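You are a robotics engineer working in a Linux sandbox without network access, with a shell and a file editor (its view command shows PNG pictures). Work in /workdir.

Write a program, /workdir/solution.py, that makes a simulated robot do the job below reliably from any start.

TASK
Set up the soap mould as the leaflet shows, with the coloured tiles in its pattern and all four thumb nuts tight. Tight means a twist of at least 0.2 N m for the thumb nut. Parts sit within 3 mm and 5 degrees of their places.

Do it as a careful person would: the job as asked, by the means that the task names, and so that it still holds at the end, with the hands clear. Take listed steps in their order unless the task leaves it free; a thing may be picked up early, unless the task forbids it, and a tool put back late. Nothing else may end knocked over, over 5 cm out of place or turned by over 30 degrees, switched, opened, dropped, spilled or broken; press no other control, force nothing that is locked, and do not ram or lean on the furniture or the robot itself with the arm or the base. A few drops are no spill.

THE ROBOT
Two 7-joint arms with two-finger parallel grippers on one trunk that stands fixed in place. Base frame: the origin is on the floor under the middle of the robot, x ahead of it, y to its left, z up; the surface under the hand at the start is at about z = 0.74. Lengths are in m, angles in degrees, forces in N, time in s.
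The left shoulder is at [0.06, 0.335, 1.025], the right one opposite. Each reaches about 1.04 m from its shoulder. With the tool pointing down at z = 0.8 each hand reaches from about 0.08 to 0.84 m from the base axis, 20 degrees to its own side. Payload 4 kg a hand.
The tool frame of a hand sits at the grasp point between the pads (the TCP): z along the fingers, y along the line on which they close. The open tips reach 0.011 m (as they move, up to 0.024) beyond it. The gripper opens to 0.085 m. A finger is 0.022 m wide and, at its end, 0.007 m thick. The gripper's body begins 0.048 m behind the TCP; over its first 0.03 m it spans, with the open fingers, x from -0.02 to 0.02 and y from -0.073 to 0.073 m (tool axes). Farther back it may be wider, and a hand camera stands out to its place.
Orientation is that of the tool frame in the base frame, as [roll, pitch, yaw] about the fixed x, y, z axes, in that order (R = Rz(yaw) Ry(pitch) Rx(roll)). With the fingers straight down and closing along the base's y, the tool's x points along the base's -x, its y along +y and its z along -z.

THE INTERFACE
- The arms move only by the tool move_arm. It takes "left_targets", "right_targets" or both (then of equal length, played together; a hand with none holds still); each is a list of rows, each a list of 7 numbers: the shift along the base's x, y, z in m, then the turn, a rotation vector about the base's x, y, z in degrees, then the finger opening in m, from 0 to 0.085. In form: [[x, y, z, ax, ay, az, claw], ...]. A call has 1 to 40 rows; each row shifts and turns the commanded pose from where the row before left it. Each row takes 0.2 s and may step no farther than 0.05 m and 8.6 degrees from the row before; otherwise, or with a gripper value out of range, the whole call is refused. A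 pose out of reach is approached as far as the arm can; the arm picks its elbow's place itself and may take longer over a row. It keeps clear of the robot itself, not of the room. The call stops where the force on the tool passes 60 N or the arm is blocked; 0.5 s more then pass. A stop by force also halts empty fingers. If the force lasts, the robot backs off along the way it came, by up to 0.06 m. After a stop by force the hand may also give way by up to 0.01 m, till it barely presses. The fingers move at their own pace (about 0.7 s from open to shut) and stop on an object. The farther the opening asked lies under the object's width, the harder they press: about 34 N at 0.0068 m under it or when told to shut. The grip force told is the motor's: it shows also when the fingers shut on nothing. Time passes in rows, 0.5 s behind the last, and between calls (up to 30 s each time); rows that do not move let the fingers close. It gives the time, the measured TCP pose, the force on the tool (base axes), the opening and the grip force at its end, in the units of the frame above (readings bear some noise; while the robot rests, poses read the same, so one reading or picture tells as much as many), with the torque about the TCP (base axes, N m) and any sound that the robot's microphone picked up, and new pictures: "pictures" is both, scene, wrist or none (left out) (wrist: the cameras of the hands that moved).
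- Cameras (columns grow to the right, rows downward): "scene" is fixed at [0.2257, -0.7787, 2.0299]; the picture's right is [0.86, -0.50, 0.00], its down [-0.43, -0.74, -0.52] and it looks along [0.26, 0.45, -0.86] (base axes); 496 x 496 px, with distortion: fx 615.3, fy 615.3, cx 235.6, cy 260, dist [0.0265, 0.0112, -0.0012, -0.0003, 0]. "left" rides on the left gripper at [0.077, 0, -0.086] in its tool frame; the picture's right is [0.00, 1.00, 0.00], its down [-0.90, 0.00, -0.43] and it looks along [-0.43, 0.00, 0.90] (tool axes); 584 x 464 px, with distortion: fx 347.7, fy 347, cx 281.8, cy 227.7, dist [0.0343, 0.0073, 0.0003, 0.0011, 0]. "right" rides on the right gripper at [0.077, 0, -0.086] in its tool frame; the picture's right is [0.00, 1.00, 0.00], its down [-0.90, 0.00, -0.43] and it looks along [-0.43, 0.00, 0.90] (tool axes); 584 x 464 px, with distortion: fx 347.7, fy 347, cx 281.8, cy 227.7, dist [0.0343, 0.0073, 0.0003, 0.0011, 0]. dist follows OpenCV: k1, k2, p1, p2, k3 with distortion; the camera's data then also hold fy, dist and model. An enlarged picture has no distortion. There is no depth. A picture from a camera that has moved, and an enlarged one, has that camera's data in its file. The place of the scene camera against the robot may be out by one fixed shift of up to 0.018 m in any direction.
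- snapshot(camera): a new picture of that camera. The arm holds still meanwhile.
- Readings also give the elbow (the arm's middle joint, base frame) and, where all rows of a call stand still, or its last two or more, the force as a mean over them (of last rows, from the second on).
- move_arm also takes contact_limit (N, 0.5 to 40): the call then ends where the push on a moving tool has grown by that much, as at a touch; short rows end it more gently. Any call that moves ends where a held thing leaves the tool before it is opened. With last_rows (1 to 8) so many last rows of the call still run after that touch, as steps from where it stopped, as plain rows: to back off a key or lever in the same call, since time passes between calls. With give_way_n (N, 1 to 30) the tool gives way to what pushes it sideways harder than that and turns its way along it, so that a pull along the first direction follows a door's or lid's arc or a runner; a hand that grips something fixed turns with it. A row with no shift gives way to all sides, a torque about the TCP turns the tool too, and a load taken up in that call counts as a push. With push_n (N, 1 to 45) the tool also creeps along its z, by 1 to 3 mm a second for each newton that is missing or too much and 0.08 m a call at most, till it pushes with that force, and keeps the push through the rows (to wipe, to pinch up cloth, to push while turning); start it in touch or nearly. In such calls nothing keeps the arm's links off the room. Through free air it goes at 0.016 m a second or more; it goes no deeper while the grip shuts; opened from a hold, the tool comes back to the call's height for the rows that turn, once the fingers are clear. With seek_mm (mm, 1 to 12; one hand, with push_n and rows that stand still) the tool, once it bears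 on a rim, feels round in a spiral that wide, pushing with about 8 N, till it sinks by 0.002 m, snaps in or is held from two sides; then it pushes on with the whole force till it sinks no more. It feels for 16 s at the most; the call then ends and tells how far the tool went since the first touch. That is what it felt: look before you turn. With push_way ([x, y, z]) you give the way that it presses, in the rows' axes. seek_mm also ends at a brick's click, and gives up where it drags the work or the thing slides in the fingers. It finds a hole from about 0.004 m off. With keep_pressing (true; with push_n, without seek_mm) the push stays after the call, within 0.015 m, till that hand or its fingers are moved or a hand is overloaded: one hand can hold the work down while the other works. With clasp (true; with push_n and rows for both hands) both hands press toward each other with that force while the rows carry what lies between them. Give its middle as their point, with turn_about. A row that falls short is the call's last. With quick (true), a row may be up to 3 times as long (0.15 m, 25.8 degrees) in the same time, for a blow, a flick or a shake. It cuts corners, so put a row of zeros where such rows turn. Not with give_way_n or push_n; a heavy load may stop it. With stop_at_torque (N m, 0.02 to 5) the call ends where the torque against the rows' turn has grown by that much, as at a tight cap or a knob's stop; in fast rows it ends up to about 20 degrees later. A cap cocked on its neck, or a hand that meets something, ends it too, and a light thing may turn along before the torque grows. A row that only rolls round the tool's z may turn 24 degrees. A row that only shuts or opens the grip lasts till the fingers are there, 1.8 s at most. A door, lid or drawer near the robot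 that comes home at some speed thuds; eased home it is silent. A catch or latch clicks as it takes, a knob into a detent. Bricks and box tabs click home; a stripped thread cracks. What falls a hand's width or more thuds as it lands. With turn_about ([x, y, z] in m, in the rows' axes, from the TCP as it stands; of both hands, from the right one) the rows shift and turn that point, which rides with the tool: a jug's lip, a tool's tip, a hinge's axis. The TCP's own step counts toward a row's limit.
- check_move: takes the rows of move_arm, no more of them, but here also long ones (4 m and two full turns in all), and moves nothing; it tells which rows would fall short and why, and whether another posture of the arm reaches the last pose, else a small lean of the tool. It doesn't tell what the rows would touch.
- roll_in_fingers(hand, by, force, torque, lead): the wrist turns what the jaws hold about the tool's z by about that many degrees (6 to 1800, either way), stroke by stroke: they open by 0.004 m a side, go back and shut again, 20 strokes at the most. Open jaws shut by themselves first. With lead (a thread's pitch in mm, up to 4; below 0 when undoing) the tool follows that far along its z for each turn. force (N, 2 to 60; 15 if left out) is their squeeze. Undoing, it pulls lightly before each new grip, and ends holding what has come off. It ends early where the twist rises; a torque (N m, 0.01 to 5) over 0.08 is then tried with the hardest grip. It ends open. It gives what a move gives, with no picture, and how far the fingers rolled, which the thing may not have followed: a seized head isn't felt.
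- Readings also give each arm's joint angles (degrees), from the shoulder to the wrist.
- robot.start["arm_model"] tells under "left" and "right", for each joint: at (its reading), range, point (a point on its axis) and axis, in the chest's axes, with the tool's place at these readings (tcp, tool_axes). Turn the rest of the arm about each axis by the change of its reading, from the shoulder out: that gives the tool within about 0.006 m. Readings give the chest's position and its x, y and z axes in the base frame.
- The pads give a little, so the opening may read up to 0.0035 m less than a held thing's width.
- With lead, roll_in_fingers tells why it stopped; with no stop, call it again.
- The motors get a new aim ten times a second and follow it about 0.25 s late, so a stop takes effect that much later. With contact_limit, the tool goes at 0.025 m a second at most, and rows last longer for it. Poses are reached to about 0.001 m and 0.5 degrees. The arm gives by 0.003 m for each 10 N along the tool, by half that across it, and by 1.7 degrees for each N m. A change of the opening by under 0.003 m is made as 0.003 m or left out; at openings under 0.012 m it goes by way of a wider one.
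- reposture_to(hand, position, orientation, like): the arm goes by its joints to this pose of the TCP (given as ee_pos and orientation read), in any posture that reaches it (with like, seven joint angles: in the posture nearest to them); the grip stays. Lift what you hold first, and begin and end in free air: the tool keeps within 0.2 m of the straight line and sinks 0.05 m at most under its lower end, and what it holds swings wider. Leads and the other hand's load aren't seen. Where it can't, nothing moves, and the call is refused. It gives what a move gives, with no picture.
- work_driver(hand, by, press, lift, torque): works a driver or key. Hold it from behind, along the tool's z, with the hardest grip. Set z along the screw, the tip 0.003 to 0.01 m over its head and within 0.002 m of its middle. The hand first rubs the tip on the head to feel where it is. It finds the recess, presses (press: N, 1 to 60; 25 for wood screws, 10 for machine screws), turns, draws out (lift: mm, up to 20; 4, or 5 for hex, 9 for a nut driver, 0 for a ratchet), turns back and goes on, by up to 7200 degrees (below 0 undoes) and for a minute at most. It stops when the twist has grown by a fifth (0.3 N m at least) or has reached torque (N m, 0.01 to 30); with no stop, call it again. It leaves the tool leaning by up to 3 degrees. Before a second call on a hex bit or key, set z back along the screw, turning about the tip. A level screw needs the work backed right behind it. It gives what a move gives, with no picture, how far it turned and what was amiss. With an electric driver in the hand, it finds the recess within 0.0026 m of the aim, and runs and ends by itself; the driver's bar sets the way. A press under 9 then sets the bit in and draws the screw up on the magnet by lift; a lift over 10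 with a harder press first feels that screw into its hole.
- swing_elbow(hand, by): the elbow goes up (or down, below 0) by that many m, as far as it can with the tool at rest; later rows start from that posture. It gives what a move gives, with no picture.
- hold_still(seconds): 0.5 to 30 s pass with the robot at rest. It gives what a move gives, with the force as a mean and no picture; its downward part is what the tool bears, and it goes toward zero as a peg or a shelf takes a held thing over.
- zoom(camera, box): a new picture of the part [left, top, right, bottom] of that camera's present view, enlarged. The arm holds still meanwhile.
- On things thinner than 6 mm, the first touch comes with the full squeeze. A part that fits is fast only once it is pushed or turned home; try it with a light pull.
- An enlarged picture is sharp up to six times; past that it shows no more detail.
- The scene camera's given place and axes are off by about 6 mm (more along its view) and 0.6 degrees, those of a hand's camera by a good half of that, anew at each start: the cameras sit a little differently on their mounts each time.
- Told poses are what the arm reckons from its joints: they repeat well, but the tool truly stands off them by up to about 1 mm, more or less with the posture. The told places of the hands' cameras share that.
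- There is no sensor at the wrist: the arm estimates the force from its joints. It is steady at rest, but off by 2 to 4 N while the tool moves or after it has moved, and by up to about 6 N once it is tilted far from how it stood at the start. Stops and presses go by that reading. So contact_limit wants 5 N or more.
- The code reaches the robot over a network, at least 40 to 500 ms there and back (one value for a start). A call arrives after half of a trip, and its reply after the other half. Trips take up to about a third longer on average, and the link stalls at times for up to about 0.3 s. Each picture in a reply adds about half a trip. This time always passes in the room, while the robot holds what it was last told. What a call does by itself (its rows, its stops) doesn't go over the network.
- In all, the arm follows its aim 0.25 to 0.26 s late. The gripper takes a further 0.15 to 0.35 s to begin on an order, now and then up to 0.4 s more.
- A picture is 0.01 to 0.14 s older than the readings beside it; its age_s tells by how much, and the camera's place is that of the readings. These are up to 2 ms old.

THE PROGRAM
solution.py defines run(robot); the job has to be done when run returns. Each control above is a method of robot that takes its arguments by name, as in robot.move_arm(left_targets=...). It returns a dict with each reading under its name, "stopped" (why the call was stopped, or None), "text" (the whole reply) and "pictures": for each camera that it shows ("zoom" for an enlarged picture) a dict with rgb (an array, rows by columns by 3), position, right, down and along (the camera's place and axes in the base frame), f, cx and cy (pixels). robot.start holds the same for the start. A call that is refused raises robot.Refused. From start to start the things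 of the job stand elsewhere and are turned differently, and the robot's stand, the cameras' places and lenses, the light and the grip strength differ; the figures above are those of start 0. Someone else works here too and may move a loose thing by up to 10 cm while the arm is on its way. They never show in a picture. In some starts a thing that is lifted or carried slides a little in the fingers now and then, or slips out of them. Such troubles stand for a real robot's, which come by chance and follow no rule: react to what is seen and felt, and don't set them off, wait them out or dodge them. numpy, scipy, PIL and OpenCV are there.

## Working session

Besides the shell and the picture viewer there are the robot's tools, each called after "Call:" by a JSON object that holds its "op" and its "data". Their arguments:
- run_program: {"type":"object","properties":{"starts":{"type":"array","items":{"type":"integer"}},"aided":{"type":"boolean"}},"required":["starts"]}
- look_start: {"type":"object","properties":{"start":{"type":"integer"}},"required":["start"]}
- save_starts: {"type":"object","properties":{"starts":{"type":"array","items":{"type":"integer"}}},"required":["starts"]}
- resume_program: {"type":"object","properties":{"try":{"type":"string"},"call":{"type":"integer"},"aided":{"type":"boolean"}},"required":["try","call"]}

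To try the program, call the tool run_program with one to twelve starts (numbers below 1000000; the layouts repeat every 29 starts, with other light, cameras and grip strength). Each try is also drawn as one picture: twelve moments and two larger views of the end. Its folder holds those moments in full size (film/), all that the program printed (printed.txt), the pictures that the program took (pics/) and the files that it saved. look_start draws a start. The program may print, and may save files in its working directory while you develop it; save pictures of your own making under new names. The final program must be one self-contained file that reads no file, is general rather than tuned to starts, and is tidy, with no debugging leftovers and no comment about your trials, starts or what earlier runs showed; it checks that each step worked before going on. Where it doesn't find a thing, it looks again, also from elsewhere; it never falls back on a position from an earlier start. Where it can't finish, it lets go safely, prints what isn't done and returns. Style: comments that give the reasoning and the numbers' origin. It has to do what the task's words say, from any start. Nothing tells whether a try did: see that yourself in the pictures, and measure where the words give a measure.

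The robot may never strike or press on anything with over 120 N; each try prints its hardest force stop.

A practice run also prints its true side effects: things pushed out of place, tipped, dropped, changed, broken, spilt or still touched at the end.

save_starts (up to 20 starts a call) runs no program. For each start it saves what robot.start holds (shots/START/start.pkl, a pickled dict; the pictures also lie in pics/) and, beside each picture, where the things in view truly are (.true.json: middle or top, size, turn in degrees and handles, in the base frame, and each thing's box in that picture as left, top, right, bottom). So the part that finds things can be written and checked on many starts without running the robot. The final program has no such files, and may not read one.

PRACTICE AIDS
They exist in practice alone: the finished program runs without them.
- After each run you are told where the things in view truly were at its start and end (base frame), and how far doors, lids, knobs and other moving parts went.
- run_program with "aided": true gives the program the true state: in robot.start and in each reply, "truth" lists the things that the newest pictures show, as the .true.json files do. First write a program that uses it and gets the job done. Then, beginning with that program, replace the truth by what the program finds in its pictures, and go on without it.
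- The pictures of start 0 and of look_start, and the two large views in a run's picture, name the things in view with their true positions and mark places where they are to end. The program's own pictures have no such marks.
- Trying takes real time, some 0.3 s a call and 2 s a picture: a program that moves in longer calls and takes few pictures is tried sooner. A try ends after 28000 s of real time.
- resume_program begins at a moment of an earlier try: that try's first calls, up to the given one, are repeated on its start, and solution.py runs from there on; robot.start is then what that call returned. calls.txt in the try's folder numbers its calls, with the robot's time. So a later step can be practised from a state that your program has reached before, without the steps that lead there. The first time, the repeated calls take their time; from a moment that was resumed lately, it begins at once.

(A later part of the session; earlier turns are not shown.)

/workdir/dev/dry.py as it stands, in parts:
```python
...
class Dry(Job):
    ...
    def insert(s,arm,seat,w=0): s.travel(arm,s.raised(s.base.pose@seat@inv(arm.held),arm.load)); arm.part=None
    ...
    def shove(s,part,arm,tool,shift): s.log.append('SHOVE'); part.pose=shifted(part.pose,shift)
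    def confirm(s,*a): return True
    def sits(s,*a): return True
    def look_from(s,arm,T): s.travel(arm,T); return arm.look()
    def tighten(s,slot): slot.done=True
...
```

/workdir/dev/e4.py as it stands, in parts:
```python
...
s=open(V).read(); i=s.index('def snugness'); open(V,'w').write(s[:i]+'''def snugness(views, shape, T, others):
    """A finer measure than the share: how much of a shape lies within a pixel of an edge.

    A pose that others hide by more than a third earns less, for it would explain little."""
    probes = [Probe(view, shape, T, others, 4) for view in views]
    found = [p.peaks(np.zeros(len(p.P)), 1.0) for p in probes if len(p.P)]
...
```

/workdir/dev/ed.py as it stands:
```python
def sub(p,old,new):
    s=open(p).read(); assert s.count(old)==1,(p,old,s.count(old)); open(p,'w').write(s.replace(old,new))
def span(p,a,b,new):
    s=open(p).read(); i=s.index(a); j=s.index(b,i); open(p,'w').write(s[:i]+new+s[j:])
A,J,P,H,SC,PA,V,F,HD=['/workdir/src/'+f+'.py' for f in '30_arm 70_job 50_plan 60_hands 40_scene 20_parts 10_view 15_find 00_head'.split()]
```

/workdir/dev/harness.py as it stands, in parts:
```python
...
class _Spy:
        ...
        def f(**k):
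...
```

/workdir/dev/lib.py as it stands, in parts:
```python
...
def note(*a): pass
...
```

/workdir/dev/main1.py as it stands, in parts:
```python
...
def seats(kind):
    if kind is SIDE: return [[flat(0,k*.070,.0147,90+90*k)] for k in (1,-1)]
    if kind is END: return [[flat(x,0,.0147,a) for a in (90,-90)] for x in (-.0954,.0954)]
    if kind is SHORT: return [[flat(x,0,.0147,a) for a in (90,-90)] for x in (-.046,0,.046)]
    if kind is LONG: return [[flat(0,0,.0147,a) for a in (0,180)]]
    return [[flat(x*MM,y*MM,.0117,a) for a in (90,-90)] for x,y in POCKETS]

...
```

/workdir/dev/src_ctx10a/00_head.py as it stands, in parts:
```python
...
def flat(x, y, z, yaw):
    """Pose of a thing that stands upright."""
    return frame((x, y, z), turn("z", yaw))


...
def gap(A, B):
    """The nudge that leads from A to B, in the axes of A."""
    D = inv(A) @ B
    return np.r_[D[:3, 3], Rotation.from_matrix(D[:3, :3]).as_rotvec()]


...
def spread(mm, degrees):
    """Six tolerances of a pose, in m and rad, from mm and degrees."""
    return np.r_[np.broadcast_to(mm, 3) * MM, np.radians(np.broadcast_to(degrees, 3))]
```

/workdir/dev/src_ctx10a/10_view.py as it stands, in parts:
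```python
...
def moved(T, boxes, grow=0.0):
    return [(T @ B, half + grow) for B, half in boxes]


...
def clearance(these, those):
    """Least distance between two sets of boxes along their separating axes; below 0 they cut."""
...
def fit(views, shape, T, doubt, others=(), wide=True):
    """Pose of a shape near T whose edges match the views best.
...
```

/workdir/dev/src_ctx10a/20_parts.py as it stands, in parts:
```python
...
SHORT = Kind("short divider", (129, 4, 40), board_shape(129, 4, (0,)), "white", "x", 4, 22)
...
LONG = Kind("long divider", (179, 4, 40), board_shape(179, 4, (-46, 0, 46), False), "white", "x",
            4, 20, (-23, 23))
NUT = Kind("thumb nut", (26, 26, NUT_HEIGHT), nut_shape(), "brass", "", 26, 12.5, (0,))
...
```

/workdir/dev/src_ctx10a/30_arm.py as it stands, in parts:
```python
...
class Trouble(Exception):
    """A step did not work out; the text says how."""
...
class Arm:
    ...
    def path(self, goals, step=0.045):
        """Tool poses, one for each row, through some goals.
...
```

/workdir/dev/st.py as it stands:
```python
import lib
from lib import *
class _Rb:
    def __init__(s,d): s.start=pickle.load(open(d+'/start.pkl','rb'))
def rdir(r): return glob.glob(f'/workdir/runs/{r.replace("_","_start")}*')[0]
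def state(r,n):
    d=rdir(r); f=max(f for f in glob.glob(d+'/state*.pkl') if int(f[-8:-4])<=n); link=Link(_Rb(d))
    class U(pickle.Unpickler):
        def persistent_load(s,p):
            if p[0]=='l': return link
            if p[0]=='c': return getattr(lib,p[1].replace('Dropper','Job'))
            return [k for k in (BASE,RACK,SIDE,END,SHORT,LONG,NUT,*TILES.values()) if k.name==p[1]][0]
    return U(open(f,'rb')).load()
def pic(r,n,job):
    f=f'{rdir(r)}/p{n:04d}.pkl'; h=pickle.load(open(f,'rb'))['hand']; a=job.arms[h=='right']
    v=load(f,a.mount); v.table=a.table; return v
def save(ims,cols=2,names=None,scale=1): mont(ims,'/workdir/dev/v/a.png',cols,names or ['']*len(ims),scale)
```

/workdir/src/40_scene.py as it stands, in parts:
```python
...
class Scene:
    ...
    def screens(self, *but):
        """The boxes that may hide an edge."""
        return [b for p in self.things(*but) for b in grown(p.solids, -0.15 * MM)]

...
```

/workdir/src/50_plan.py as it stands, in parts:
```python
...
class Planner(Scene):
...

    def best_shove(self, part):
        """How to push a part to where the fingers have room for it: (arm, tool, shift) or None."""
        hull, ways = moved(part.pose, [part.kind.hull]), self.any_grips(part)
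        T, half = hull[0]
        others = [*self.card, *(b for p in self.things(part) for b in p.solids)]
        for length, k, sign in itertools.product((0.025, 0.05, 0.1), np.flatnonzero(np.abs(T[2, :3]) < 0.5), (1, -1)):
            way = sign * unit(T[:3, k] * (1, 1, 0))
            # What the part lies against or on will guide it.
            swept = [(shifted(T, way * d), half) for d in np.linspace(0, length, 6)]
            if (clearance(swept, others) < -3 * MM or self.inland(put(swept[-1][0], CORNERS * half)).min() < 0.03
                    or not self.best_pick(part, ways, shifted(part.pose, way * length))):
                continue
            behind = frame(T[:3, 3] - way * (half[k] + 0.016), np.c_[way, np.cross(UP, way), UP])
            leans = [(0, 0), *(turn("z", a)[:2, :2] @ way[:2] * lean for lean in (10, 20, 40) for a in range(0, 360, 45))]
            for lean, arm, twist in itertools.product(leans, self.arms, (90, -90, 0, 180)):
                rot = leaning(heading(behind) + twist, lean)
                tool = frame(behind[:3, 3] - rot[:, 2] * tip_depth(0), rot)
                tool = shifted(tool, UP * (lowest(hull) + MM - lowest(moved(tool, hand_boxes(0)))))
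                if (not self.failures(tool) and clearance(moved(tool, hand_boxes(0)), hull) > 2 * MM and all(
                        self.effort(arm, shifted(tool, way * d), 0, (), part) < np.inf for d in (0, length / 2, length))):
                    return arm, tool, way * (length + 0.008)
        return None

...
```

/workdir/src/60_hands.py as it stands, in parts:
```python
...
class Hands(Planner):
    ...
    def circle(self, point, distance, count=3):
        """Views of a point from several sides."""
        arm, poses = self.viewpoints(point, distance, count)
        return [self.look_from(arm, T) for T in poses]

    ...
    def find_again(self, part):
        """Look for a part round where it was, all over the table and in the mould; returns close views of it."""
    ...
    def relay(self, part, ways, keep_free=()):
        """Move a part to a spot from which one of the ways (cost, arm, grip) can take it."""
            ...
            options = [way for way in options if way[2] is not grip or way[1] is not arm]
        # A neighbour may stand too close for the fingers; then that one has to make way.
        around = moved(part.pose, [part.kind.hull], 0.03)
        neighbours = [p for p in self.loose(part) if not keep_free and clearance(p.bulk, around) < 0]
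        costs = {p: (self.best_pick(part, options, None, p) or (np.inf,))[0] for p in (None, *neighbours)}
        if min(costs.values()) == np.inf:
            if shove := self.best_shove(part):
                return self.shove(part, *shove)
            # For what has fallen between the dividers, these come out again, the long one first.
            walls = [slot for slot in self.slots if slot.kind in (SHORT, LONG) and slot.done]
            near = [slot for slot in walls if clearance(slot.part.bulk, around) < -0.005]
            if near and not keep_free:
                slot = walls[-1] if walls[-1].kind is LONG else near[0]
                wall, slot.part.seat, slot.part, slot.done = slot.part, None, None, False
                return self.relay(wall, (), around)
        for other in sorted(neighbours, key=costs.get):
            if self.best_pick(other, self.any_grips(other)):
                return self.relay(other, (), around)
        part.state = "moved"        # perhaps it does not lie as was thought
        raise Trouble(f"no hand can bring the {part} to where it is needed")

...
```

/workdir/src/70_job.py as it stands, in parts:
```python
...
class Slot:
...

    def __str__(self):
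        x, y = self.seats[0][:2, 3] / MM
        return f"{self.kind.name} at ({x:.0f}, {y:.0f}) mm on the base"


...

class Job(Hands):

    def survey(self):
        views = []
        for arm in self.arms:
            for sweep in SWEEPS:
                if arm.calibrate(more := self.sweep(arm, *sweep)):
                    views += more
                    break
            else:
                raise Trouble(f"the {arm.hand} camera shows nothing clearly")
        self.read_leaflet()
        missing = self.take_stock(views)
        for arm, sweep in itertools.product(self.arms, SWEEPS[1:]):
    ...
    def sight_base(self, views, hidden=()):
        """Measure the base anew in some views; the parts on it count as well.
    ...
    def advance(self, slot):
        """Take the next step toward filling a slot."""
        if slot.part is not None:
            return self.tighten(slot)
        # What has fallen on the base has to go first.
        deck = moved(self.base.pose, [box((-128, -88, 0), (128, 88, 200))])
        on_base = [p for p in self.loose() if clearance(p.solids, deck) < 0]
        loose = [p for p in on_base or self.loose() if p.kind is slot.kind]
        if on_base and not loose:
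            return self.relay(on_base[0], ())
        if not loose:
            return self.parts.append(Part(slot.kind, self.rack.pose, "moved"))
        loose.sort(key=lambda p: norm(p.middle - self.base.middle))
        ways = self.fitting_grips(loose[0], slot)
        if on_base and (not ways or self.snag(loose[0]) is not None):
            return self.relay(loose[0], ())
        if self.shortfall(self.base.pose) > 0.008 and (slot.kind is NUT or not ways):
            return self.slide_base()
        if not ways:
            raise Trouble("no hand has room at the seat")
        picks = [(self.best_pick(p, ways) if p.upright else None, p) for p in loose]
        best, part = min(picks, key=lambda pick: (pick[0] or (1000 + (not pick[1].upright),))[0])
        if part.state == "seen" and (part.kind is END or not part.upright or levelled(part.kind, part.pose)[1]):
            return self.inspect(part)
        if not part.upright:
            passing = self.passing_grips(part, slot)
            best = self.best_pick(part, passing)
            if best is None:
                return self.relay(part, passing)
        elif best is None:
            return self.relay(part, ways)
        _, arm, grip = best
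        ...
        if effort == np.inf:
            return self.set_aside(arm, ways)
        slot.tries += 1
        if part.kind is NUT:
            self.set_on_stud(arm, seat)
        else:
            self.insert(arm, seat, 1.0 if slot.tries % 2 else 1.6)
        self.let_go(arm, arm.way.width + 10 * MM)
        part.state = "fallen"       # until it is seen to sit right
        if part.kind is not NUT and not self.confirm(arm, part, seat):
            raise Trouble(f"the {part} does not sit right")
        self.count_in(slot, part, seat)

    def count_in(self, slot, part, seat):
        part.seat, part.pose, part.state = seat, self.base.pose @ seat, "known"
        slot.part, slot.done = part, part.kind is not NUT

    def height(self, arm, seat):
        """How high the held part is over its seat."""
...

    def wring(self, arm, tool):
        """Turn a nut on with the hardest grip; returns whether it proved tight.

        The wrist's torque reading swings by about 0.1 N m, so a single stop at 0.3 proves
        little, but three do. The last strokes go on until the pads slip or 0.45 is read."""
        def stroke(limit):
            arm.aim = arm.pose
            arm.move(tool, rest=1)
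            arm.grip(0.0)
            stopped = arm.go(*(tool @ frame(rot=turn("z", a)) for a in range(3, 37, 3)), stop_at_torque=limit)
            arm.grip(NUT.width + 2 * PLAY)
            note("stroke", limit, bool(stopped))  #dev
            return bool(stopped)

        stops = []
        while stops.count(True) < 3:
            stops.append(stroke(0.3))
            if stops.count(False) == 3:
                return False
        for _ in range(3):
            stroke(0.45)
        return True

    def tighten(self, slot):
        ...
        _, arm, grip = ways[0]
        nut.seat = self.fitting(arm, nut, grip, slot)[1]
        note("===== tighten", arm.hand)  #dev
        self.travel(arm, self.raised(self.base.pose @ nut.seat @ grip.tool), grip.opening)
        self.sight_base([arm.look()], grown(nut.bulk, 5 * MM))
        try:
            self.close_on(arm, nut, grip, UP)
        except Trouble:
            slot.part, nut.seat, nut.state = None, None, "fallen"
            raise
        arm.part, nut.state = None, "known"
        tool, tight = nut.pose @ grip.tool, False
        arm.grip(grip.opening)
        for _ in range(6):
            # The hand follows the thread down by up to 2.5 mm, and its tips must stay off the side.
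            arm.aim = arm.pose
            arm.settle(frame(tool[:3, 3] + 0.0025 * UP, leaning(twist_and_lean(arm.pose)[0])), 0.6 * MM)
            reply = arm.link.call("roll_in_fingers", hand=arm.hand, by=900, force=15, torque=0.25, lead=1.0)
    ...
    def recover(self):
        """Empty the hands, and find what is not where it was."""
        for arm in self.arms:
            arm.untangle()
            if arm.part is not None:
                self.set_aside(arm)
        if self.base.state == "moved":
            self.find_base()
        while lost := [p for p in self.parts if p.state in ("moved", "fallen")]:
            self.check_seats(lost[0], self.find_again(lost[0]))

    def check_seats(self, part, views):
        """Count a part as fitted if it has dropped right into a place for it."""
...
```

View /workdir/runs/032_start133/film.png

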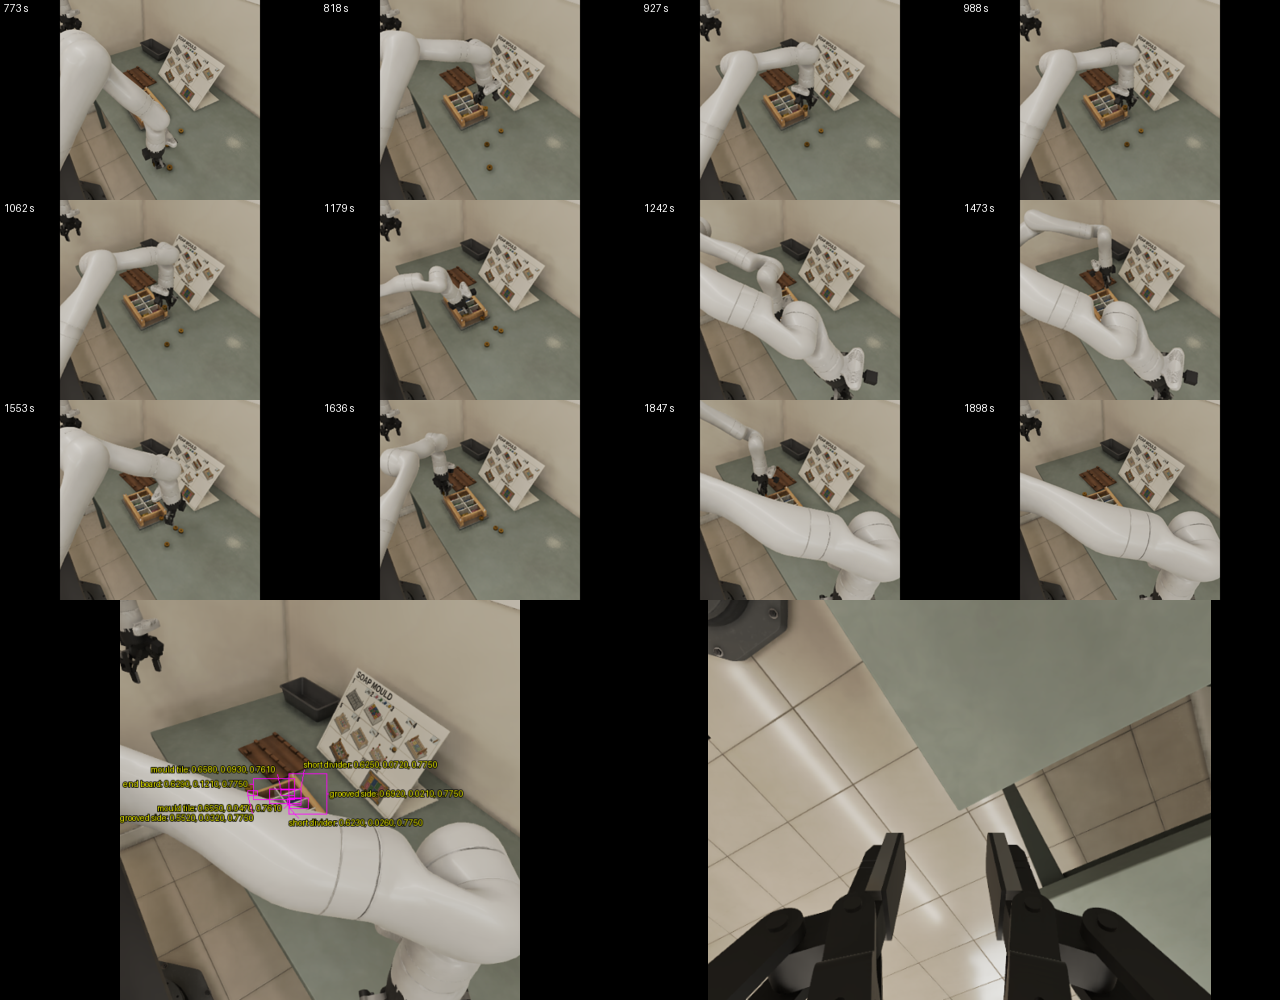

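```bash
cd /workdir/dev && cat main6.py; cat > t_audit.py <<'EOF'
from st import *
rows=[]
for d in sorted(glob.glob('/workdir/runs/030_*')):
    r=os.path.basename(d).replace('start','')
    S_=sorted(int(f[-8:-4]) for f in glob.glob(d+'/state*.pkl')); Ps=sorted(int(f[-8:-4]) for f in glob.glob(d+'/p0*.pkl'))
    for k in (12,16):
        n=S_[k]; job=state(r,n)
        views=[pic(r,m,job) for m in [p for p in Ps if p<=n][-2:]]
        B=job.sight_base(views)
        out=[]
        for p in job.parts:
            if p.seat is None: continue
            T,share,count=fit(views,p.kind.shape,B@p.seat,spread(2,2),job.screens(p),wide=False)
            g=np.abs(gap(B@p.seat,T))
            # the same for a part that is 5 mm out
            T2,s2,c2=fit(views,p.kind.shape,B@p.seat@flat(.004,.004,.002,3),spread(2,2),job.screens(p),wide=False)
            g2=np.abs(gap(B@p.seat@flat(.004,.004,.002,3),T2))
            if count>=40: rows.append((p.kind.tile,k,share,count,g[:3].max()*1e3,np.degrees(g[3:].max()),s2,g2[:3].max()*1e3))
R=np.array(rows)
for t in (1,0):
    for k in (12,16):
        X=R[(R[:,0]==t)&(R[:,1]==k)]; print(t,k,len(X)); print(np.percentile(X[:,2:],[0,5,50,95,100],axis=0).round(2))
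EOF
OMP_NUM_THREADS=1 python t_audit.py
```

```text
class Dropper(Job):
    def hover(self, arm, seat, height, aside=0.0):
        name = "tile" if arm.part.kind.tile else "divider" if arm.part.kind in (SHORT, LONG) else arm.part.kind.name
        self.count[name] = self.count.get(name, 0) + 1
        if self.count[name] in self.plan.get(name, ()):
            self.park(self.other(arm))
            arm.aim = arm.pose
            part, k = arm.part, self.rng.uniform(0.1, 1.05)
            spot = self.spot(arm, part, arm.way, ())[0] if name in ("tile", "thumb nut") and self.rng.uniform() < 0.45 else None
            if spot is not None:
                k = -1
                goal = frame(spot[:3, 3] + UP * 0.045, leaning(twist_and_lean(arm.pose)[0]))
                tilt = frame(rot=turn("y", 55))
                if not arm.reaches(goal @ tilt) or self.room(goal @ tilt, 0.04) < 0.002:
                    tilt = frame(rot=turn("x", 50))
                    goal = shifted(goal, UP * 0.03)
                if arm.reaches(goal @ tilt) and self.room(goal @ tilt, 0.04) > 0.002:
                    goal = goal @ tilt
                self.travel(arm, goal)
                arm.part = None
                arm.grip(arm.way.width + 0.012)
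            else:
                poses = arm.path(self.route(arm, self.raised(self.base.pose @ seat @ inv(arm.held), arm.load)))
                n = min(max(1, int(k * len(poses))), len(poses))
                arm.move(*poses[:max(0, n - 6)])
                rows = []
                for i, to in list(enumerate(poses))[max(0, n - 6):n + 2]:
                    spin = Rotation.from_matrix(to[:3, :3] @ arm.aim[:3, :3].T).as_rotvec(degrees=True)
                    rows.append([*(to[:3, 3] - arm.aim[:3, 3]), *spin, 0 if i < n - 1 else arm.way.width + 0.012])
                    arm.aim = to
                arm.part, arm.claw = None, arm.way.width + 0.012
                arm.play(rows)
            arm.grip(0.0)
            part.pose, part.state = arm.pose @ arm.held, "fallen"
            note("===== DROP", part, k, part.middle, put(inv(self.base.pose), part.middle) * 1e3)
            raise Gone("dropped")
        super().hover(arm, seat, height, aside)


def run(robot):
    job = Dropper(robot)
    job.rng = rng = np.random.default_rng(int(np.asarray(robot.start["pictures"]["left"]["rgb"]).sum()))
    job.count = {}
    most = {"tile": 8, "grooved side": 2, "end board": 2, "divider": 4, "thumb nut": 4}
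    job.plan = {n: [int(rng.integers(m)) + 1] for n, m in most.items() if n == "thumb nut" or rng.uniform() < 0.8}
    note("plan", job.plan)
    try:
        job.survey()
        job.assemble()
        print("The mould is set up and its nuts are tight.")
    except Trouble as trouble:
        print(f"Given up: {trouble}.")
    finally:
        job.finish()
1 12 94
[[  0.76  67.     0.13   0.17   0.27   0.23]
 [  0.83 119.65   0.19   0.23   0.37   0.34]
 [  0.95 238.5    0.59   0.71   0.54   0.93]
 [  0.99 290.7    1.17   1.93   0.74   2.48]
 [  0.99 318.     2.31   2.67   0.87   2.99]]
1 16 96
[[  0.84  56.     0.07   0.16   0.34   0.15]
 [  0.88  70.     0.22   0.21   0.38   0.39]
 [  0.96 137.     0.55   0.71   0.55   0.96]
 [  1.   191.     1.37   1.47   0.76   2.02]
 [  1.   226.     1.65   2.13   0.81   2.42]]
0 12 42
[[  0.86  54.     0.34   0.07   0.41   0.19]
 [  0.88  56.2    0.39   0.1    0.45   0.29]
 [  0.97 257.5    0.9    0.35   0.56   0.89]
 [  1.   376.7    1.76   1.32   0.89   1.56]
 [  1.   440.     2.17   1.82   1.     2.27]]
0 16 96
[[  0.88  73.     0.12   0.08   0.38   0.11]
 [  0.93  77.     0.26   0.14   0.45   0.27]
 [  0.99 231.     0.65   0.51   0.65   0.75]
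 [  1.   347.25   1.45   1.12   0.83   1.48]
 [  1.   369.     1.94   1.93   0.99   3.44]]
```

```bash
cd /workdir/dev && cat > /tmp/e3.py <<'EOF'
import sys; sys.path.insert(0,'/workdir/dev')
from ed import *
span(H,'''            # For what has fallen between the dividers''','''        for other in sorted(neighbours''','''            if not keep_free and (wall := self.wall_at(around)):
                return self.relay(wall.vacate(), (), around)
''')
sub(P,'''    def best_shove(self, part):''','''    def wall_at(self, around):
        """The slot of the divider that has to come out next to make room in some boxes, or None."""
        walls = [slot for slot in self.slots if slot.kind in (SHORT, LONG) and slot.done]
        near = [slot for slot in walls if clearance(slot.part.bulk, around) < -0.005]
        # The long divider locks the short ones.
        return None if not near else walls[-1] if walls[-1].kind is LONG else near[0]

    def best_shove(self, part):''')
sub(J,'''    def __str__(self):
        x, y = self.seats''','''    def vacate(self):
        """Count the part in this slot as loose again; returns it."""
        part, self.part, self.done, self.rolled = self.part, None, False, 0
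        part.seat = None
        return part

    def __str__(self):
        x, y = self.seats''')
sub(J,'''            slot.part, nut.seat, nut.state = None, None, "fallen"
''','''            slot.vacate().state = "fallen"
''')
sub(J,'''class Job(Hands):

''','''class Job(Hands):
    """The steps of the leaflet, their checks, and the way back from what goes wrong."""

    doubtful = False        # whether something may have disturbed the parts that are fitted

''')
sub(J,'''        loose = [p for p in on_base or self.loose() if p.kind is slot.kind]
''','''        if self.doubtful and not on_base:
            return self.audit()
        loose = [p for p in on_base or self.loose() if p.kind is slot.kind]
''')
sub(J,'''        if not ways:
            raise Trouble("no hand has room at the seat")
''','''        if not ways:
            around = moved(self.base.pose @ slot.seats[0], [slot.kind.hull], 0.03)
            if slot.kind.tile and (wall := self.wall_at(around)):
                return self.relay(wall.vacate(), (), around)
            raise Trouble("no hand has room at the seat")
''')
sub(J,'''        slot.part, slot.done = part, part.kind is not NUT
''','''        slot.part, slot.done = part, part.kind is not NUT
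        self.doubtful |= part.kind is LONG      # it meets all the short dividers on its way in
''')
sub(J,'''    def wring(self, arm, tool):''','''    def audit(self):
        """See that the tiles and boards still sit right; one that does not is looked for anew."""
        views = self.circle(self.base.middle, 0.3, 4)
        base = self.sight_base(views)
        for slot in self.slots:
            if slot.done and slot.kind is not NUT:
                _, share, count = fit(views, slot.kind.shape, base @ slot.part.seat, spread(2, 2),
                                      self.screens(slot.part), wide=False)
                note("audit", slot, share, count)  #dev
                # A part in its seat matches with 0.76 of its edges or more; 5 mm off, with about 0.55.
                if share < 0.7 and count > 40:
                    slot.vacate().state = "moved"
        self.doubtful = False

    def wring(self, arm, tool):''')
sub(J,'''            self.check_seats(lost[0], self.find_again(lost[0]))
''','''            self.doubtful |= lost[0].state == "fallen"
            self.check_seats(lost[0], self.find_again(lost[0]))
''')
sub('/workdir/dev/dry.py','''    def confirm(s,*a): return True
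''','''    def confirm(s,*a): return True
    def audit(s): s.log.append(f'audit{len(s.circle(s.base.middle,.3,4))}'); s.doubtful=False
''')
EOF
python /tmp/e3.py && sed -n '/def relay/,/def shove/p' ../src/60_hands.py && (OMP_NUM_THREADS=1 python dry.py $(seq 29 40) > /tmp/d1.txt 2>&1 & OMP_NUM_THREADS=1 python dry.py $(seq 41 52) > /tmp/d2.txt 2>&1; wait); cat /tmp/d1.txt /tmp/d2.txt | grep -o "audit[0-9]\|!!.*\|LOOP\|Error.*" | sort | uniq -c
```

```text
    def relay(self, part, ways, keep_free=()):
        """Move a part to a spot from which one of the ways (cost, arm, grip) can take it."""
        options = self.any_grips(part)
        for _ in range(6):
            best = self.best_pick(part, options)
            if best is None:
                break
            _, arm, grip = best
            pose, serves = self.spot(arm, part, grip, ways, keep_free)
            if serves:
                self.pick(arm, part, grip)
                return self.set_down(arm, pose)
            options = [way for way in options if way[2] is not grip or way[1] is not arm]
        # A neighbour may stand too close for the fingers; then that one has to make way.
        around = moved(part.pose, [part.kind.hull], 0.03)
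        neighbours = [p for p in self.loose(part) if not keep_free and clearance(p.bulk, around) < 0]
        costs = {p: (self.best_pick(part, options, None, p) or (np.inf,))[0] for p in (None, *neighbours)}
        if min(costs.values()) == np.inf:
            if shove := self.best_shove(part):
                return self.shove(part, *shove)
            if not keep_free and (wall := self.wall_at(around)):
                return self.relay(wall.vacate(), (), around)
        for other in sorted(neighbours, key=costs.get):
            if self.best_pick(other, self.any_grips(other)):
                return self.relay(other, (), around)
        part.state = "moved"        # perhaps it does not lie as was thought
        raise Trouble(f"no hand can bring the {part} to where it is needed")

    def shove(self, part, arm, tool, shift):
     24 audit4
```

```bash
cd /workdir/dev && python - <<'EOF'
from ed import *
sub(J,'''        self.doubtful |= part.kind is LONG      # it meets all the short dividers on its way in
''','')
sub(J,'''        part.state = "fallen"       # until it is seen to sit right
''','''        part.state = "fallen"       # until it is seen to sit right
        self.doubtful |= part.kind is LONG      # it has met all the short dividers on its way in
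''')
EOF
./mk dev/main6.py
```

```text
(no output)
```

Call:
{"op": "run_program", "data": {"starts": [140,141,142,143,144,145,146,147,148,149,150,151]}}

```text
start 140: the program ran to its end; ended at 2632 s after 891 calls; force stops 1, the hardest at 62 N; side effects: none; picture: runs/033_start140/film.png
truly, at the start (base frame, m): soap mould base middle [0.539, 0.104, 0.772], turned -173.0 degrees; mould tile middle [0.784, -0.03, 0.749], turned 149.0 degrees; mould tile middle [0.483, -0.275, 0.749], turned 16.0 degrees; mould tile middle [0.712, -0.351, 0.749], turned -66.0 degrees; mould tile middle [0.502, -0.181, 0.749], turned 19.0 degrees; mould tile middle [0.426, -0.072, 0.749], turned -89.0 degrees; mould tile middle [0.71, -0.101, 0.749], turned 91.0 degrees; mould tile middle [0.494, -0.097, 0.749], turned 176.0 degrees; mould tile middle [0.556, -0.424, 0.749], turned -137.0 degrees; grooved side middle [0.47, 0.402, 0.76], turned -89.0 degrees; grooved side middle [0.405, 0.372, 0.76], turned 84.0 degrees; end board middle [0.714, 0.532, 0.76], turned -86.0 degrees; end board middle [0.747, 0.207, 0.76], turned 135.0 degrees; short divider middle [0.648, 0.401, 0.768], turned -5.0 degrees; short divider middle [0.644, 0.359, 0.768], turned -5.0 degrees; short divider middle [0.641, 0.317, 0.768], turned -5.0 degrees
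truly, at the end (base frame, m): soap mould base middle [0.538, 0.104, 0.772], turned -173.0 degrees; mould tile middle [0.467, 0.126, 0.761], turned -173.0 degrees; mould tile middle [0.512, 0.131, 0.761], turned -173.0 degrees; mould tile middle [0.474, 0.065, 0.761], turned 8.0 degrees; grooved side middle [0.547, 0.034, 0.775], turned -173.0 degrees; grooved side middle [0.529, 0.174, 0.775], turned 7.0 degrees; end board middle [0.443, 0.092, 0.775], turned -173.0 degrees; short divider middle [0.493, 0.098, 0.775], turned -83.0 degrees; long divider middle [0.538, 0.104, 0.775], turned -172.0 degrees; thumb nut middle [0.438, 0.018, 0.802], turned -63.0 degrees; thumb nut middle [0.42, 0.162, 0.802], turned 93.0 degrees; slotted holder middle [0.622, 0.403, 0.75], turned -95.0 degrees
yellow tile at (69, -31) mm on the base: dropped
grooved side at (0, 70) mm on the base: dropped
grooved side at (0, 70) mm on the base: the left arm was stopped: stopped in row 28 (left hand): the force on the tool passed its limit at 62 N (the readings are from after the stop); the commanded pose is now the measured one
grooved side at (0, 70) mm on the base: the grooved side slipped out of the left hand
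end board at (95, 0) mm on the base: dropped
short divider at (-46, 0) mm on the base: dropped
short divider at (46, 0) mm on the base: the short divider does not go in
thumb nut at (-110, -72) mm on the base: dropped
The mould is set up and its nuts are tight.

start 141: the program ran to its end; ended at 3371 s after 1425 calls; force stops 0; side effects: none; picture: runs/033_start141/film.png
truly, at the start (base frame, m): soap mould base middle [0.649, 0.073, 0.772], turned -90.0 degrees; mould tile middle [0.494, 0.02, 0.749], turned -112.0 degrees; mould tile middle [0.686, -0.14, 0.749], turned -146.0 degrees; mould tile middle [0.505, -0.421, 0.749], turned -157.0 degrees; mould tile middle [0.425, 0.125, 0.749], turned 47.0 degrees; mould tile middle [0.503, -0.075, 0.749], turned -65.0 degrees; mould tile middle [0.764, -0.315, 0.749], turned 67.0 degrees; mould tile middle [0.444, -0.231, 0.749], turned 154.0 degrees; mould tile middle [0.662, -0.218, 0.749], turned -76.0 degrees; grooved side middle [0.486, 0.403, 0.76], turned -61.0 degrees; grooved side middle [0.389, 0.334, 0.76], turned 88.0 degrees; end board middle [0.503, 0.138, 0.76], turned -11.0 degrees; end board middle [0.666, 0.503, 0.76], turned -82.0 degrees; short divider middle [0.705, 0.378, 0.768], turned 10.0 degrees; short divider middle [0.712, 0.337, 0.768], turned 10.0 degrees; short divider middle [0.719, 0.295, 0.768], turned 10.0 degrees
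truly, at the end (base frame, m): soap mould base middle [0.612, 0.073, 0.772], turned -90.0 degrees; mould tile middle [0.643, 0.142, 0.761], turned -90.0 degrees; mould tile middle [0.581, 0.051, 0.761], turned -90.0 degrees; mould tile middle [0.643, 0.05, 0.761], turned -90.0 degrees; mould tile middle [0.643, 0.005, 0.761], turned 90.0 degrees; mould tile middle [0.581, 0.142, 0.761], turned -90.0 degrees; mould tile middle [0.581, 0.097, 0.761], turned 90.0 degrees; mould tile middle [0.643, 0.097, 0.761], turned -90.0 degrees; mould tile middle [0.58, 0.005, 0.761], turned -90.0 degrees; grooved side middle [0.541, 0.073, 0.775], turned 90.0 degrees; grooved side middle [0.682, 0.073, 0.775], turned -90.0 degrees; end board middle [0.613, -0.023, 0.775], turned -90.0 degrees; end board middle [0.612, 0.169, 0.775], turned -90.0 degrees; short divider middle [0.612, 0.119, 0.775], turned 0.0 degrees; short divider middle [0.613, 0.073, 0.775], turned 0.0 degrees; short divider middle [0.613, 0.027, 0.775], turned 0.0 degrees
blue tile at (23, -31) mm on the base: dropped
blue tile at (23, -31) mm on the base: the blue tile could not be gripped: it is not between the fingers
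end board at (-95, 0) mm on the base: dropped
long divider at (0, 0) mm on the base: dropped
long divider at (0, 0) mm on the base: the long divider could not be gripped: it is not between the fingers
long divider at (0, 0) mm on the base: the long divider could not be gripped: it is not between the fingers
long divider at (0, 0) mm on the base: the long divider could not be gripped: it is not between the fingers
long divider at (0, 0) mm on the base: the long divider could not be gripped: it is not between the fingers
thumb nut at (-110, 72) mm on the base: dropped
thumb nut at (-110, 72) mm on the base: the thumb nut is nowhere to be seen
thumb nut at (110, 72) mm on the base: the thumb nut is nowhere to be seen
thumb nut at (110, 72) mm on the base: the thumb nut is nowhere to be seen
thumb nut at (110, 72) mm on the base: the thumb nut is nowhere to be seen
thumb nut at (110, 72) mm on the base: the thumb nut is nowhere to be seen
thumb nut at (110, 72) mm on the base: the thumb nut is nowhere to be seen
thumb nut at (110, 72) mm on the base: the thumb nut is nowhere to be seen
thumb nut at (110, 72) mm on the base: the thumb nut is nowhere to be seen
thumb nut at (110, 72) mm on the base: the thumb nut is nowhere to be seen
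thumb nut at (110, 72) mm on the base: the thumb nut is nowhere to be seen
thumb nut at (110, 72) mm on the base: the thumb nut is nowhere to be seen
Given up: the thumb nut at (110, 72) mm on the base could not be fitted.

start 142: the program ran to its end; ended at 2488 s after 826 calls; force stops 0; side effects: none; picture: runs/033_start142/film.png
truly, at the start (base frame, m): soap mould base middle [0.46, 0.049, 0.772], turned 172.0 degrees; mould tile middle [0.602, -0.113, 0.749], turned 107.0 degrees; mould tile middle [0.26, -0.392, 0.749], turned -90.0 degrees; mould tile middle [0.588, -0.316, 0.749], turned -108.0 degrees; mould tile middle [0.316, -0.25, 0.749], turned 136.0 degrees; mould tile middle [0.429, -0.239, 0.749], turned -57.0 degrees; mould tile middle [0.477, -0.112, 0.749], turned -90.0 degrees; mould tile middle [0.282, -0.141, 0.749], turned -170.0 degrees; mould tile middle [0.374, -0.12, 0.749], turned -109.0 degrees; grooved side middle [0.278, 0.174, 0.76], turned -89.0 degrees; grooved side middle [0.343, 0.394, 0.76], turned -95.0 degrees; end board middle [0.506, 0.485, 0.764], turned 146.0 degrees; end board middle [0.541, 0.379, 0.768], turned -75.0 degrees; short divider middle [0.552, 0.339, 0.768], turned 15.0 degrees; short divider middle [0.562, 0.298, 0.768], turned 15.0 degrees; short divider middle [0.573, 0.257, 0.768], turned 15.0 degrees
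truly, at the end (base frame, m): soap mould base middle [0.459, 0.049, 0.772], turned 172.0 degrees; mould tile middle [0.523, 0.008, 0.761], turned 172.0 degrees; mould tile middle [0.478, 0.015, 0.761], turned 172.0 degrees; mould tile middle [0.432, 0.022, 0.761], turned -8.0 degrees; mould tile middle [0.387, 0.029, 0.761], turned 172.0 degrees; mould tile middle [0.532, 0.07, 0.761], turned -8.0 degrees; mould tile middle [0.487, 0.076, 0.761], turned -8.0 degrees; mould tile middle [0.441, 0.084, 0.761], turned 172.0 degrees; mould tile middle [0.396, 0.09, 0.761], turned -8.0 degrees; grooved side middle [0.449, -0.021, 0.775], turned 172.0 degrees; grooved side middle [0.469, 0.119, 0.775], turned -8.0 degrees; end board middle [0.364, 0.063, 0.775], turned -8.0 degrees; end board middle [0.554, 0.034, 0.775], turned 172.0 degrees; short divider middle [0.413, 0.056, 0.775], turned -98.0 degrees; short divider middle [0.459, 0.049, 0.775], turned -98.0 degrees; short divider middle [0.504, 0.043, 0.775], turned -98.0 degrees
grooved side at (0, 70) mm on the base: dropped
end board at (-95, 0) mm on the base: dropped
long divider at (0, 0) mm on the base: dropped
long divider at (0, 0) mm on the base: the long divider could not be gripped: it is not between the fingers
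thumb nut at (110, 72) mm on the base: dropped
The mould is set up and its nuts are tight.

start 143: the program ran to its end; ended at 3350 s after 1442 calls; force stops 0; side effects: sm nut3 on the floor; picture: runs/033_start143/film.png
truly, at the start (base frame, m): soap mould base middle [0.578, -0.089, 0.772], turned -95.0 degrees; mould tile middle [0.512, -0.483, 0.749], turned -87.0 degrees; mould tile middle [0.443, -0.307, 0.749], turned -8.0 degrees; mould tile middle [0.402, -0.479, 0.749], turned -146.0 degrees; mould tile middle [0.597, -0.28, 0.749], turned -111.0 degrees; mould tile middle [0.549, -0.562, 0.749], turned 164.0 degrees; mould tile middle [0.657, -0.36, 0.749], turned -120.0 degrees; mould tile middle [0.43, -0.393, 0.749], turned 64.0 degrees; mould tile middle [0.555, -0.389, 0.749], turned -81.0 degrees; grooved side middle [0.483, 0.2, 0.76], turned -90.0 degrees; grooved side middle [0.402, 0.269, 0.76], turned 89.0 degrees; end board middle [0.721, 0.313, 0.76], turned -174.0 degrees; end board middle [0.448, 0.202, 0.76], turned -6.0 degrees; short divider middle [0.623, 0.231, 0.768], turned 0.0 degrees; short divider middle [0.623, 0.189, 0.768], turned 0.0 degrees; short divider middle [0.623, 0.147, 0.768], turned 0.0 degrees
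truly, at the end (base frame, m): soap mould base middle [0.578, -0.09, 0.772], turned -95.0 degrees; mould tile middle [0.615, -0.024, 0.761], turned -95.0 degrees; mould tile middle [0.611, -0.07, 0.761], turned -95.0 degrees; mould tile middle [0.549, -0.064, 0.761], turned -95.0 degrees; mould tile middle [0.553, -0.018, 0.761], turned -94.0 degrees; mould tile middle [0.607, -0.116, 0.761], turned -95.0 degrees; mould tile middle [0.545, -0.11, 0.761], turned 85.0 degrees; grooved side middle [0.648, -0.096, 0.775], turned -95.0 degrees; grooved side middle [0.507, -0.084, 0.775], turned 85.0 degrees; end board middle [0.57, -0.186, 0.775], turned -95.0 degrees; end board middle [0.585, 0.006, 0.775], turned -95.0 degrees; short divider middle [0.582, -0.045, 0.775], turned 175.0 degrees; short divider middle [0.574, -0.137, 0.775], turned -5.0 degrees; short divider middle [0.578, -0.091, 0.775], turned -5.0 degrees; long divider middle [0.578, -0.091, 0.775], turned -95.0 degrees; thumb nut middle [0.496, -0.193, 0.802], turned 180.0 degrees
grooved side at (0, 70) mm on the base: dropped
grooved side at (0, -70) mm on the base: the grooved side slipped out of the right hand
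grooved side at (0, -70) mm on the base: the grooved side slipped out of the right hand
grooved side at (0, -70) mm on the base: the grooved side slipped out of the left hand
end board at (-95, 0) mm on the base: dropped
short divider at (-46, 0) mm on the base: the short divider slipped out of the left hand
short divider at (-46, 0) mm on the base: the short divider slipped out of the left hand
long divider at (0, 0) mm on the base: the long divider does not go in
thumb nut at (110, -72) mm on the base: dropped
thumb nut at (110, -72) mm on the base: the thumb nut is nowhere to be seen
thumb nut at (110, 72) mm on the base: the thumb nut is nowhere to be seen
thumb nut at (110, 72) mm on the base: the thumb nut is nowhere to be seen
thumb nut at (110, 72) mm on the base: the thumb nut is nowhere to be seen
thumb nut at (110, 72) mm on the base: the thumb nut is nowhere to be seen
thumb nut at (110, 72) mm on the base: the thumb nut is nowhere to be seen
thumb nut at (110, 72) mm on the base: the thumb nut is nowhere to be seen
thumb nut at (110, 72) mm on the base: the thumb nut is nowhere to be seen
thumb nut at (110, 72) mm on the base: the thumb nut is nowhere to be seen
thumb nut at (110, 72) mm on the base: the thumb nut is nowhere to be seen
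thumb nut at (110, 72) mm on the base: the thumb nut is nowhere to be seen
Given up: the thumb nut at (110, 72) mm on the base could not be fitted.

start 144: the program ran to its end; ended at 3077 s after 1320 calls; force stops 0; side effects: sm nut3 on the floor; picture: runs/033_start144/film.png
truly, at the start (base frame, m): soap mould base middle [0.71, -0.053, 0.772], turned -85.0 degrees; mould tile middle [0.947, -0.513, 0.749], turned 136.0 degrees; mould tile middle [0.657, -0.337, 0.749], turned -92.0 degrees; mould tile middle [0.535, -0.312, 0.749], turned 158.0 degrees; mould tile middle [0.743, -0.513, 0.749], turned -43.0 degrees; mould tile middle [0.866, -0.358, 0.749], turned -163.0 degrees; mould tile middle [0.609, -0.254, 0.749], turned -157.0 degrees; mould tile middle [0.56, -0.473, 0.749], turned -91.0 degrees; mould tile middle [0.555, -0.106, 0.749], turned -25.0 degrees; grooved side middle [0.572, 0.292, 0.76], turned -98.0 degrees; grooved side middle [0.5, 0.292, 0.76], turned 89.0 degrees; end board middle [0.763, 0.318, 0.768], turned -96.0 degrees; end board middle [0.874, 0.015, 0.76], turned -10.0 degrees; short divider middle [0.754, 0.233, 0.768], turned -6.0 degrees; short divider middle [0.75, 0.191, 0.768], turned -6.0 degrees; short divider middle [0.746, 0.149, 0.768], turned -6.0 degrees
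truly, at the end (base frame, m): soap mould base middle [0.634, -0.054, 0.772], turned -84.0 degrees; mould tile middle [0.61, -0.126, 0.761], turned 96.0 degrees; mould tile middle [0.605, -0.08, 0.761], turned -84.0 degrees; mould tile middle [0.668, -0.074, 0.761], turned 96.0 degrees; mould tile middle [0.673, -0.12, 0.761], turned -84.0 degrees; mould tile middle [0.597, 0.011, 0.761], turned 95.0 degrees; mould tile middle [0.601, -0.035, 0.761], turned -84.0 degrees; mould tile middle [0.664, -0.029, 0.761], turned -84.0 degrees; mould tile middle [0.659, 0.017, 0.761], turned -84.0 degrees; grooved side middle [0.564, -0.061, 0.775], turned 96.0 degrees; grooved side middle [0.705, -0.047, 0.775], turned -84.0 degrees; end board middle [0.626, 0.041, 0.775], turned -84.0 degrees; end board middle [0.643, -0.149, 0.775], turned 96.0 degrees; short divider middle [0.63, -0.008, 0.775], turned 6.0 degrees; short divider middle [0.635, -0.054, 0.775], turned 6.0 degrees; short divider middle [0.64, -0.1, 0.775], turned -174.0 degrees
grooved side at (0, -70) mm on the base: dropped
short divider at (46, 0) mm on the base: dropped
thumb nut at (-110, 72) mm on the base: dropped
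thumb nut at (-110, 72) mm on the base: the thumb nut is nowhere to be seen
thumb nut at (110, 72) mm on the base: the thumb nut is nowhere to be seen
thumb nut at (110, 72) mm on the base: the thumb nut is nowhere to be seen
thumb nut at (110, 72) mm on the base: the thumb nut is nowhere to be seen
thumb nut at (110, 72) mm on the base: the thumb nut is nowhere to be seen
thumb nut at (110, 72) mm on the base: the thumb nut is nowhere to be seen
thumb nut at (110, 72) mm on the base: the thumb nut is nowhere to be seen
thumb nut at (110, 72) mm on the base: the thumb nut is nowhere to be seen
thumb nut at (110, 72) mm on the base: the thumb nut is nowhere to be seen
thumb nut at (110, 72) mm on the base: the thumb nut is nowhere to be seen
thumb nut at (110, 72) mm on the base: the thumb nut is nowhere to be seen
Given up: the thumb nut at (110, 72) mm on the base could not be fitted.

start 145: the program ran to its end; ended at 2628 s after 992 calls; force stops 0; side effects: none; picture: runs/033_start145/film.png
truly, at the start (base frame, m): soap mould base middle [0.583, -0.012, 0.772], turned 167.0 degrees; mould tile middle [0.497, -0.527, 0.749], turned 55.0 degrees; mould tile middle [0.671, -0.603, 0.749], turned -153.0 degrees; mould tile middle [0.742, -0.368, 0.749], turned -177.0 degrees; mould tile middle [0.656, -0.463, 0.749], turned -55.0 degrees; mould tile middle [0.594, -0.214, 0.749], turned -95.0 degrees; mould tile middle [0.84, -0.412, 0.749], turned -33.0 degrees; mould tile middle [0.809, -0.142, 0.749], turned 132.0 degrees; mould tile middle [0.716, -0.186, 0.749], turned 157.0 degrees; grooved side middle [0.539, 0.249, 0.76], turned -102.0 degrees; grooved side middle [0.447, 0.309, 0.76], turned -102.0 degrees; end board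 middle [0.773, 0.401, 0.76], turned 45.0 degrees; end board middle [0.628, 0.467, 0.76], turned -97.0 degrees; short divider middle [0.704, 0.25, 0.768], turned 0.0 degrees; short divider middle [0.704, 0.208, 0.768], turned 0.0 degrees; short divider middle [0.704, 0.166, 0.768], turned 0.0 degrees
truly, at the end (base frame, m): soap mould base middle [0.583, 0.023, 0.772], turned 167.0 degrees; mould tile middle [0.644, -0.022, 0.761], turned 167.0 degrees; mould tile middle [0.598, -0.012, 0.761], turned -13.0 degrees; mould tile middle [0.554, -0.002, 0.761], turned -13.0 degrees; mould tile middle [0.657, 0.038, 0.761], turned -13.0 degrees; mould tile middle [0.508, 0.008, 0.761], turned -13.0 degrees; mould tile middle [0.612, 0.048, 0.761], turned 167.0 degrees; mould tile middle [0.568, 0.058, 0.761], turned 167.0 degrees; mould tile middle [0.522, 0.069, 0.761], turned 167.0 degrees; grooved side middle [0.599, 0.092, 0.775], turned 167.0 degrees; grooved side middle [0.567, -0.045, 0.775], turned 167.0 degrees; end board middle [0.489, 0.044, 0.775], turned -13.0 degrees; end board middle [0.676, 0.001, 0.775], turned 167.0 degrees; short divider middle [0.628, 0.013, 0.775], turned -103.0 degrees; short divider middle [0.583, 0.023, 0.775], turned -103.0 degrees; short divider middle [0.538, 0.033, 0.775], turned -103.0 degrees
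yellow tile at (-69, 31) mm on the base: the yellow tile could not be gripped: it is not between the fingers
yellow tile at (-69, 31) mm on the base: dropped
grooved side at (0, -70) mm on the base: dropped
end board at (-95, 0) mm on the base: dropped
short divider at (-46, 0) mm on the base: dropped
short divider at (46, 0) mm on the base: the short divider does not go in
thumb nut at (-110, -72) mm on the base: the thumb nut slipped out of the left hand
thumb nut at (110, 72) mm on the base: dropped
The mould is set up and its nuts are tight.

start 146: the program ran to its end; ended at 1529 s after 710 calls; force stops 0; side effects: none; picture: runs/033_start146/film.png
truly, at the start (base frame, m): soap mould base middle [0.683, -0.061, 0.772], turned 88.0 degrees; mould tile middle [0.698, -0.347, 0.749], turned 177.0 degrees; mould tile middle [0.44, -0.438, 0.749], turned 31.0 degrees; mould tile middle [0.843, -0.461, 0.749], turned 12.0 degrees; mould tile middle [0.52, -0.277, 0.749], turned -31.0 degrees; mould tile middle [0.55, -0.468, 0.749], turned 4.0 degrees; mould tile middle [0.542, -0.155, 0.749], turned 3.0 degrees; mould tile middle [0.419, -0.277, 0.749], turned -135.0 degrees; mould tile middle [0.431, -0.197, 0.749], turned -83.0 degrees; grooved side middle [0.494, 0.074, 0.76], turned 90.0 degrees; grooved side middle [0.423, 0.156, 0.76], turned 102.0 degrees; end board middle [0.62, 0.453, 0.76], turned 132.0 degrees; end board middle [0.481, 0.422, 0.76], turned 159.0 degrees; short divider middle [0.647, 0.24, 0.768], turned 3.0 degrees; short divider middle [0.649, 0.199, 0.768], turned 3.0 degrees; short divider middle [0.652, 0.157, 0.768], turned 3.0 degrees
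truly, at the end (base frame, m): soap mould base middle [0.683, -0.061, 0.772], turned 88.0 degrees; mould tile middle [0.716, 0.006, 0.761], turned 88.0 degrees; mould tile middle [0.651, -0.084, 0.761], turned 88.0 degrees; mould tile middle [0.713, -0.086, 0.761], turned 88.0 degrees; mould tile middle [0.654, 0.008, 0.761], turned -92.0 degrees; mould tile middle [0.712, -0.132, 0.761], turned 88.0 degrees; mould tile middle [0.652, -0.038, 0.761], turned 88.0 degrees; mould tile middle [0.715, -0.04, 0.761], turned -92.0 degrees; grooved side middle [0.753, -0.064, 0.775], turned -92.0 degrees; grooved side middle [0.612, -0.06, 0.775], turned 88.0 degrees; end board middle [0.68, -0.158, 0.775], turned 88.0 degrees; end board middle [0.578, 0.216, 0.766], turned -117.0 degrees; short divider middle [0.595, 0.238, 0.768], turned -3.0 degrees; short divider middle [0.592, 0.193, 0.768], turned -3.0 degrees; short divider middle [0.591, 0.153, 0.768], turned -3.0 degrees; long divider middle [0.459, 0.12, 0.742], turned -89.0 degrees
green tile at (-23, -31) mm on the base: dropped
end board at (95, 0) mm on the base: dropped
end board at (95, 0) mm on the base: the end board is nowhere to be seen
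end board at (95, 0) mm on the base: the end board could not be gripped: it is not between the fingers
end board at (95, 0) mm on the base: the end board could not be gripped: it is not between the fingers
end board at (95, 0) mm on the base: the end board could not be gripped: it is not between the fingers
end board at (95, 0) mm on the base: the end board could not be gripped: it is not between the fingers
end board at (95, 0) mm on the base: the end board is nowhere to be seen
end board at (95, 0) mm on the base: the end board is nowhere to be seen
end board at (95, 0) mm on the base: the end board could not be gripped: it is not between the fingers
end board at (95, 0) mm on the base: the end board could not be gripped: it is not between the fingers
Given up: the end board at (95, 0) mm on the base could not be fitted.

start 147: the program ran to its end; ended at 2702 s after 1290 calls; force stops 0; side effects: none; picture: runs/033_start147/film.png
truly, at the start (base frame, m): soap mould base middle [0.633, -0.021, 0.772], turned 90.0 degrees; mould tile middle [0.385, -0.065, 0.749], turned 13.0 degrees; mould tile middle [0.472, -0.288, 0.749], turned 71.0 degrees; mould tile middle [0.636, -0.305, 0.749], turned -53.0 degrees; mould tile middle [0.737, -0.413, 0.749], turned 75.0 degrees; mould tile middle [0.501, -0.41, 0.749], turned -100.0 degrees; mould tile middle [0.375, -0.385, 0.749], turned -167.0 degrees; mould tile middle [0.61, -0.512, 0.749], turned -112.0 degrees; mould tile middle [0.603, -0.423, 0.749], turned -31.0 degrees; grooved side middle [0.438, 0.279, 0.76], turned -89.0 degrees; grooved side middle [0.375, 0.303, 0.76], turned 92.0 degrees; end board middle [0.507, 0.465, 0.76], turned -82.0 degrees; end board middle [0.719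, 0.207, 0.76], turned -178.0 degrees; short divider middle [0.593, 0.258, 0.768], turned 1.0 degrees; short divider middle [0.594, 0.216, 0.768], turned 1.0 degrees; short divider middle [0.595, 0.174, 0.768], turned 1.0 degrees
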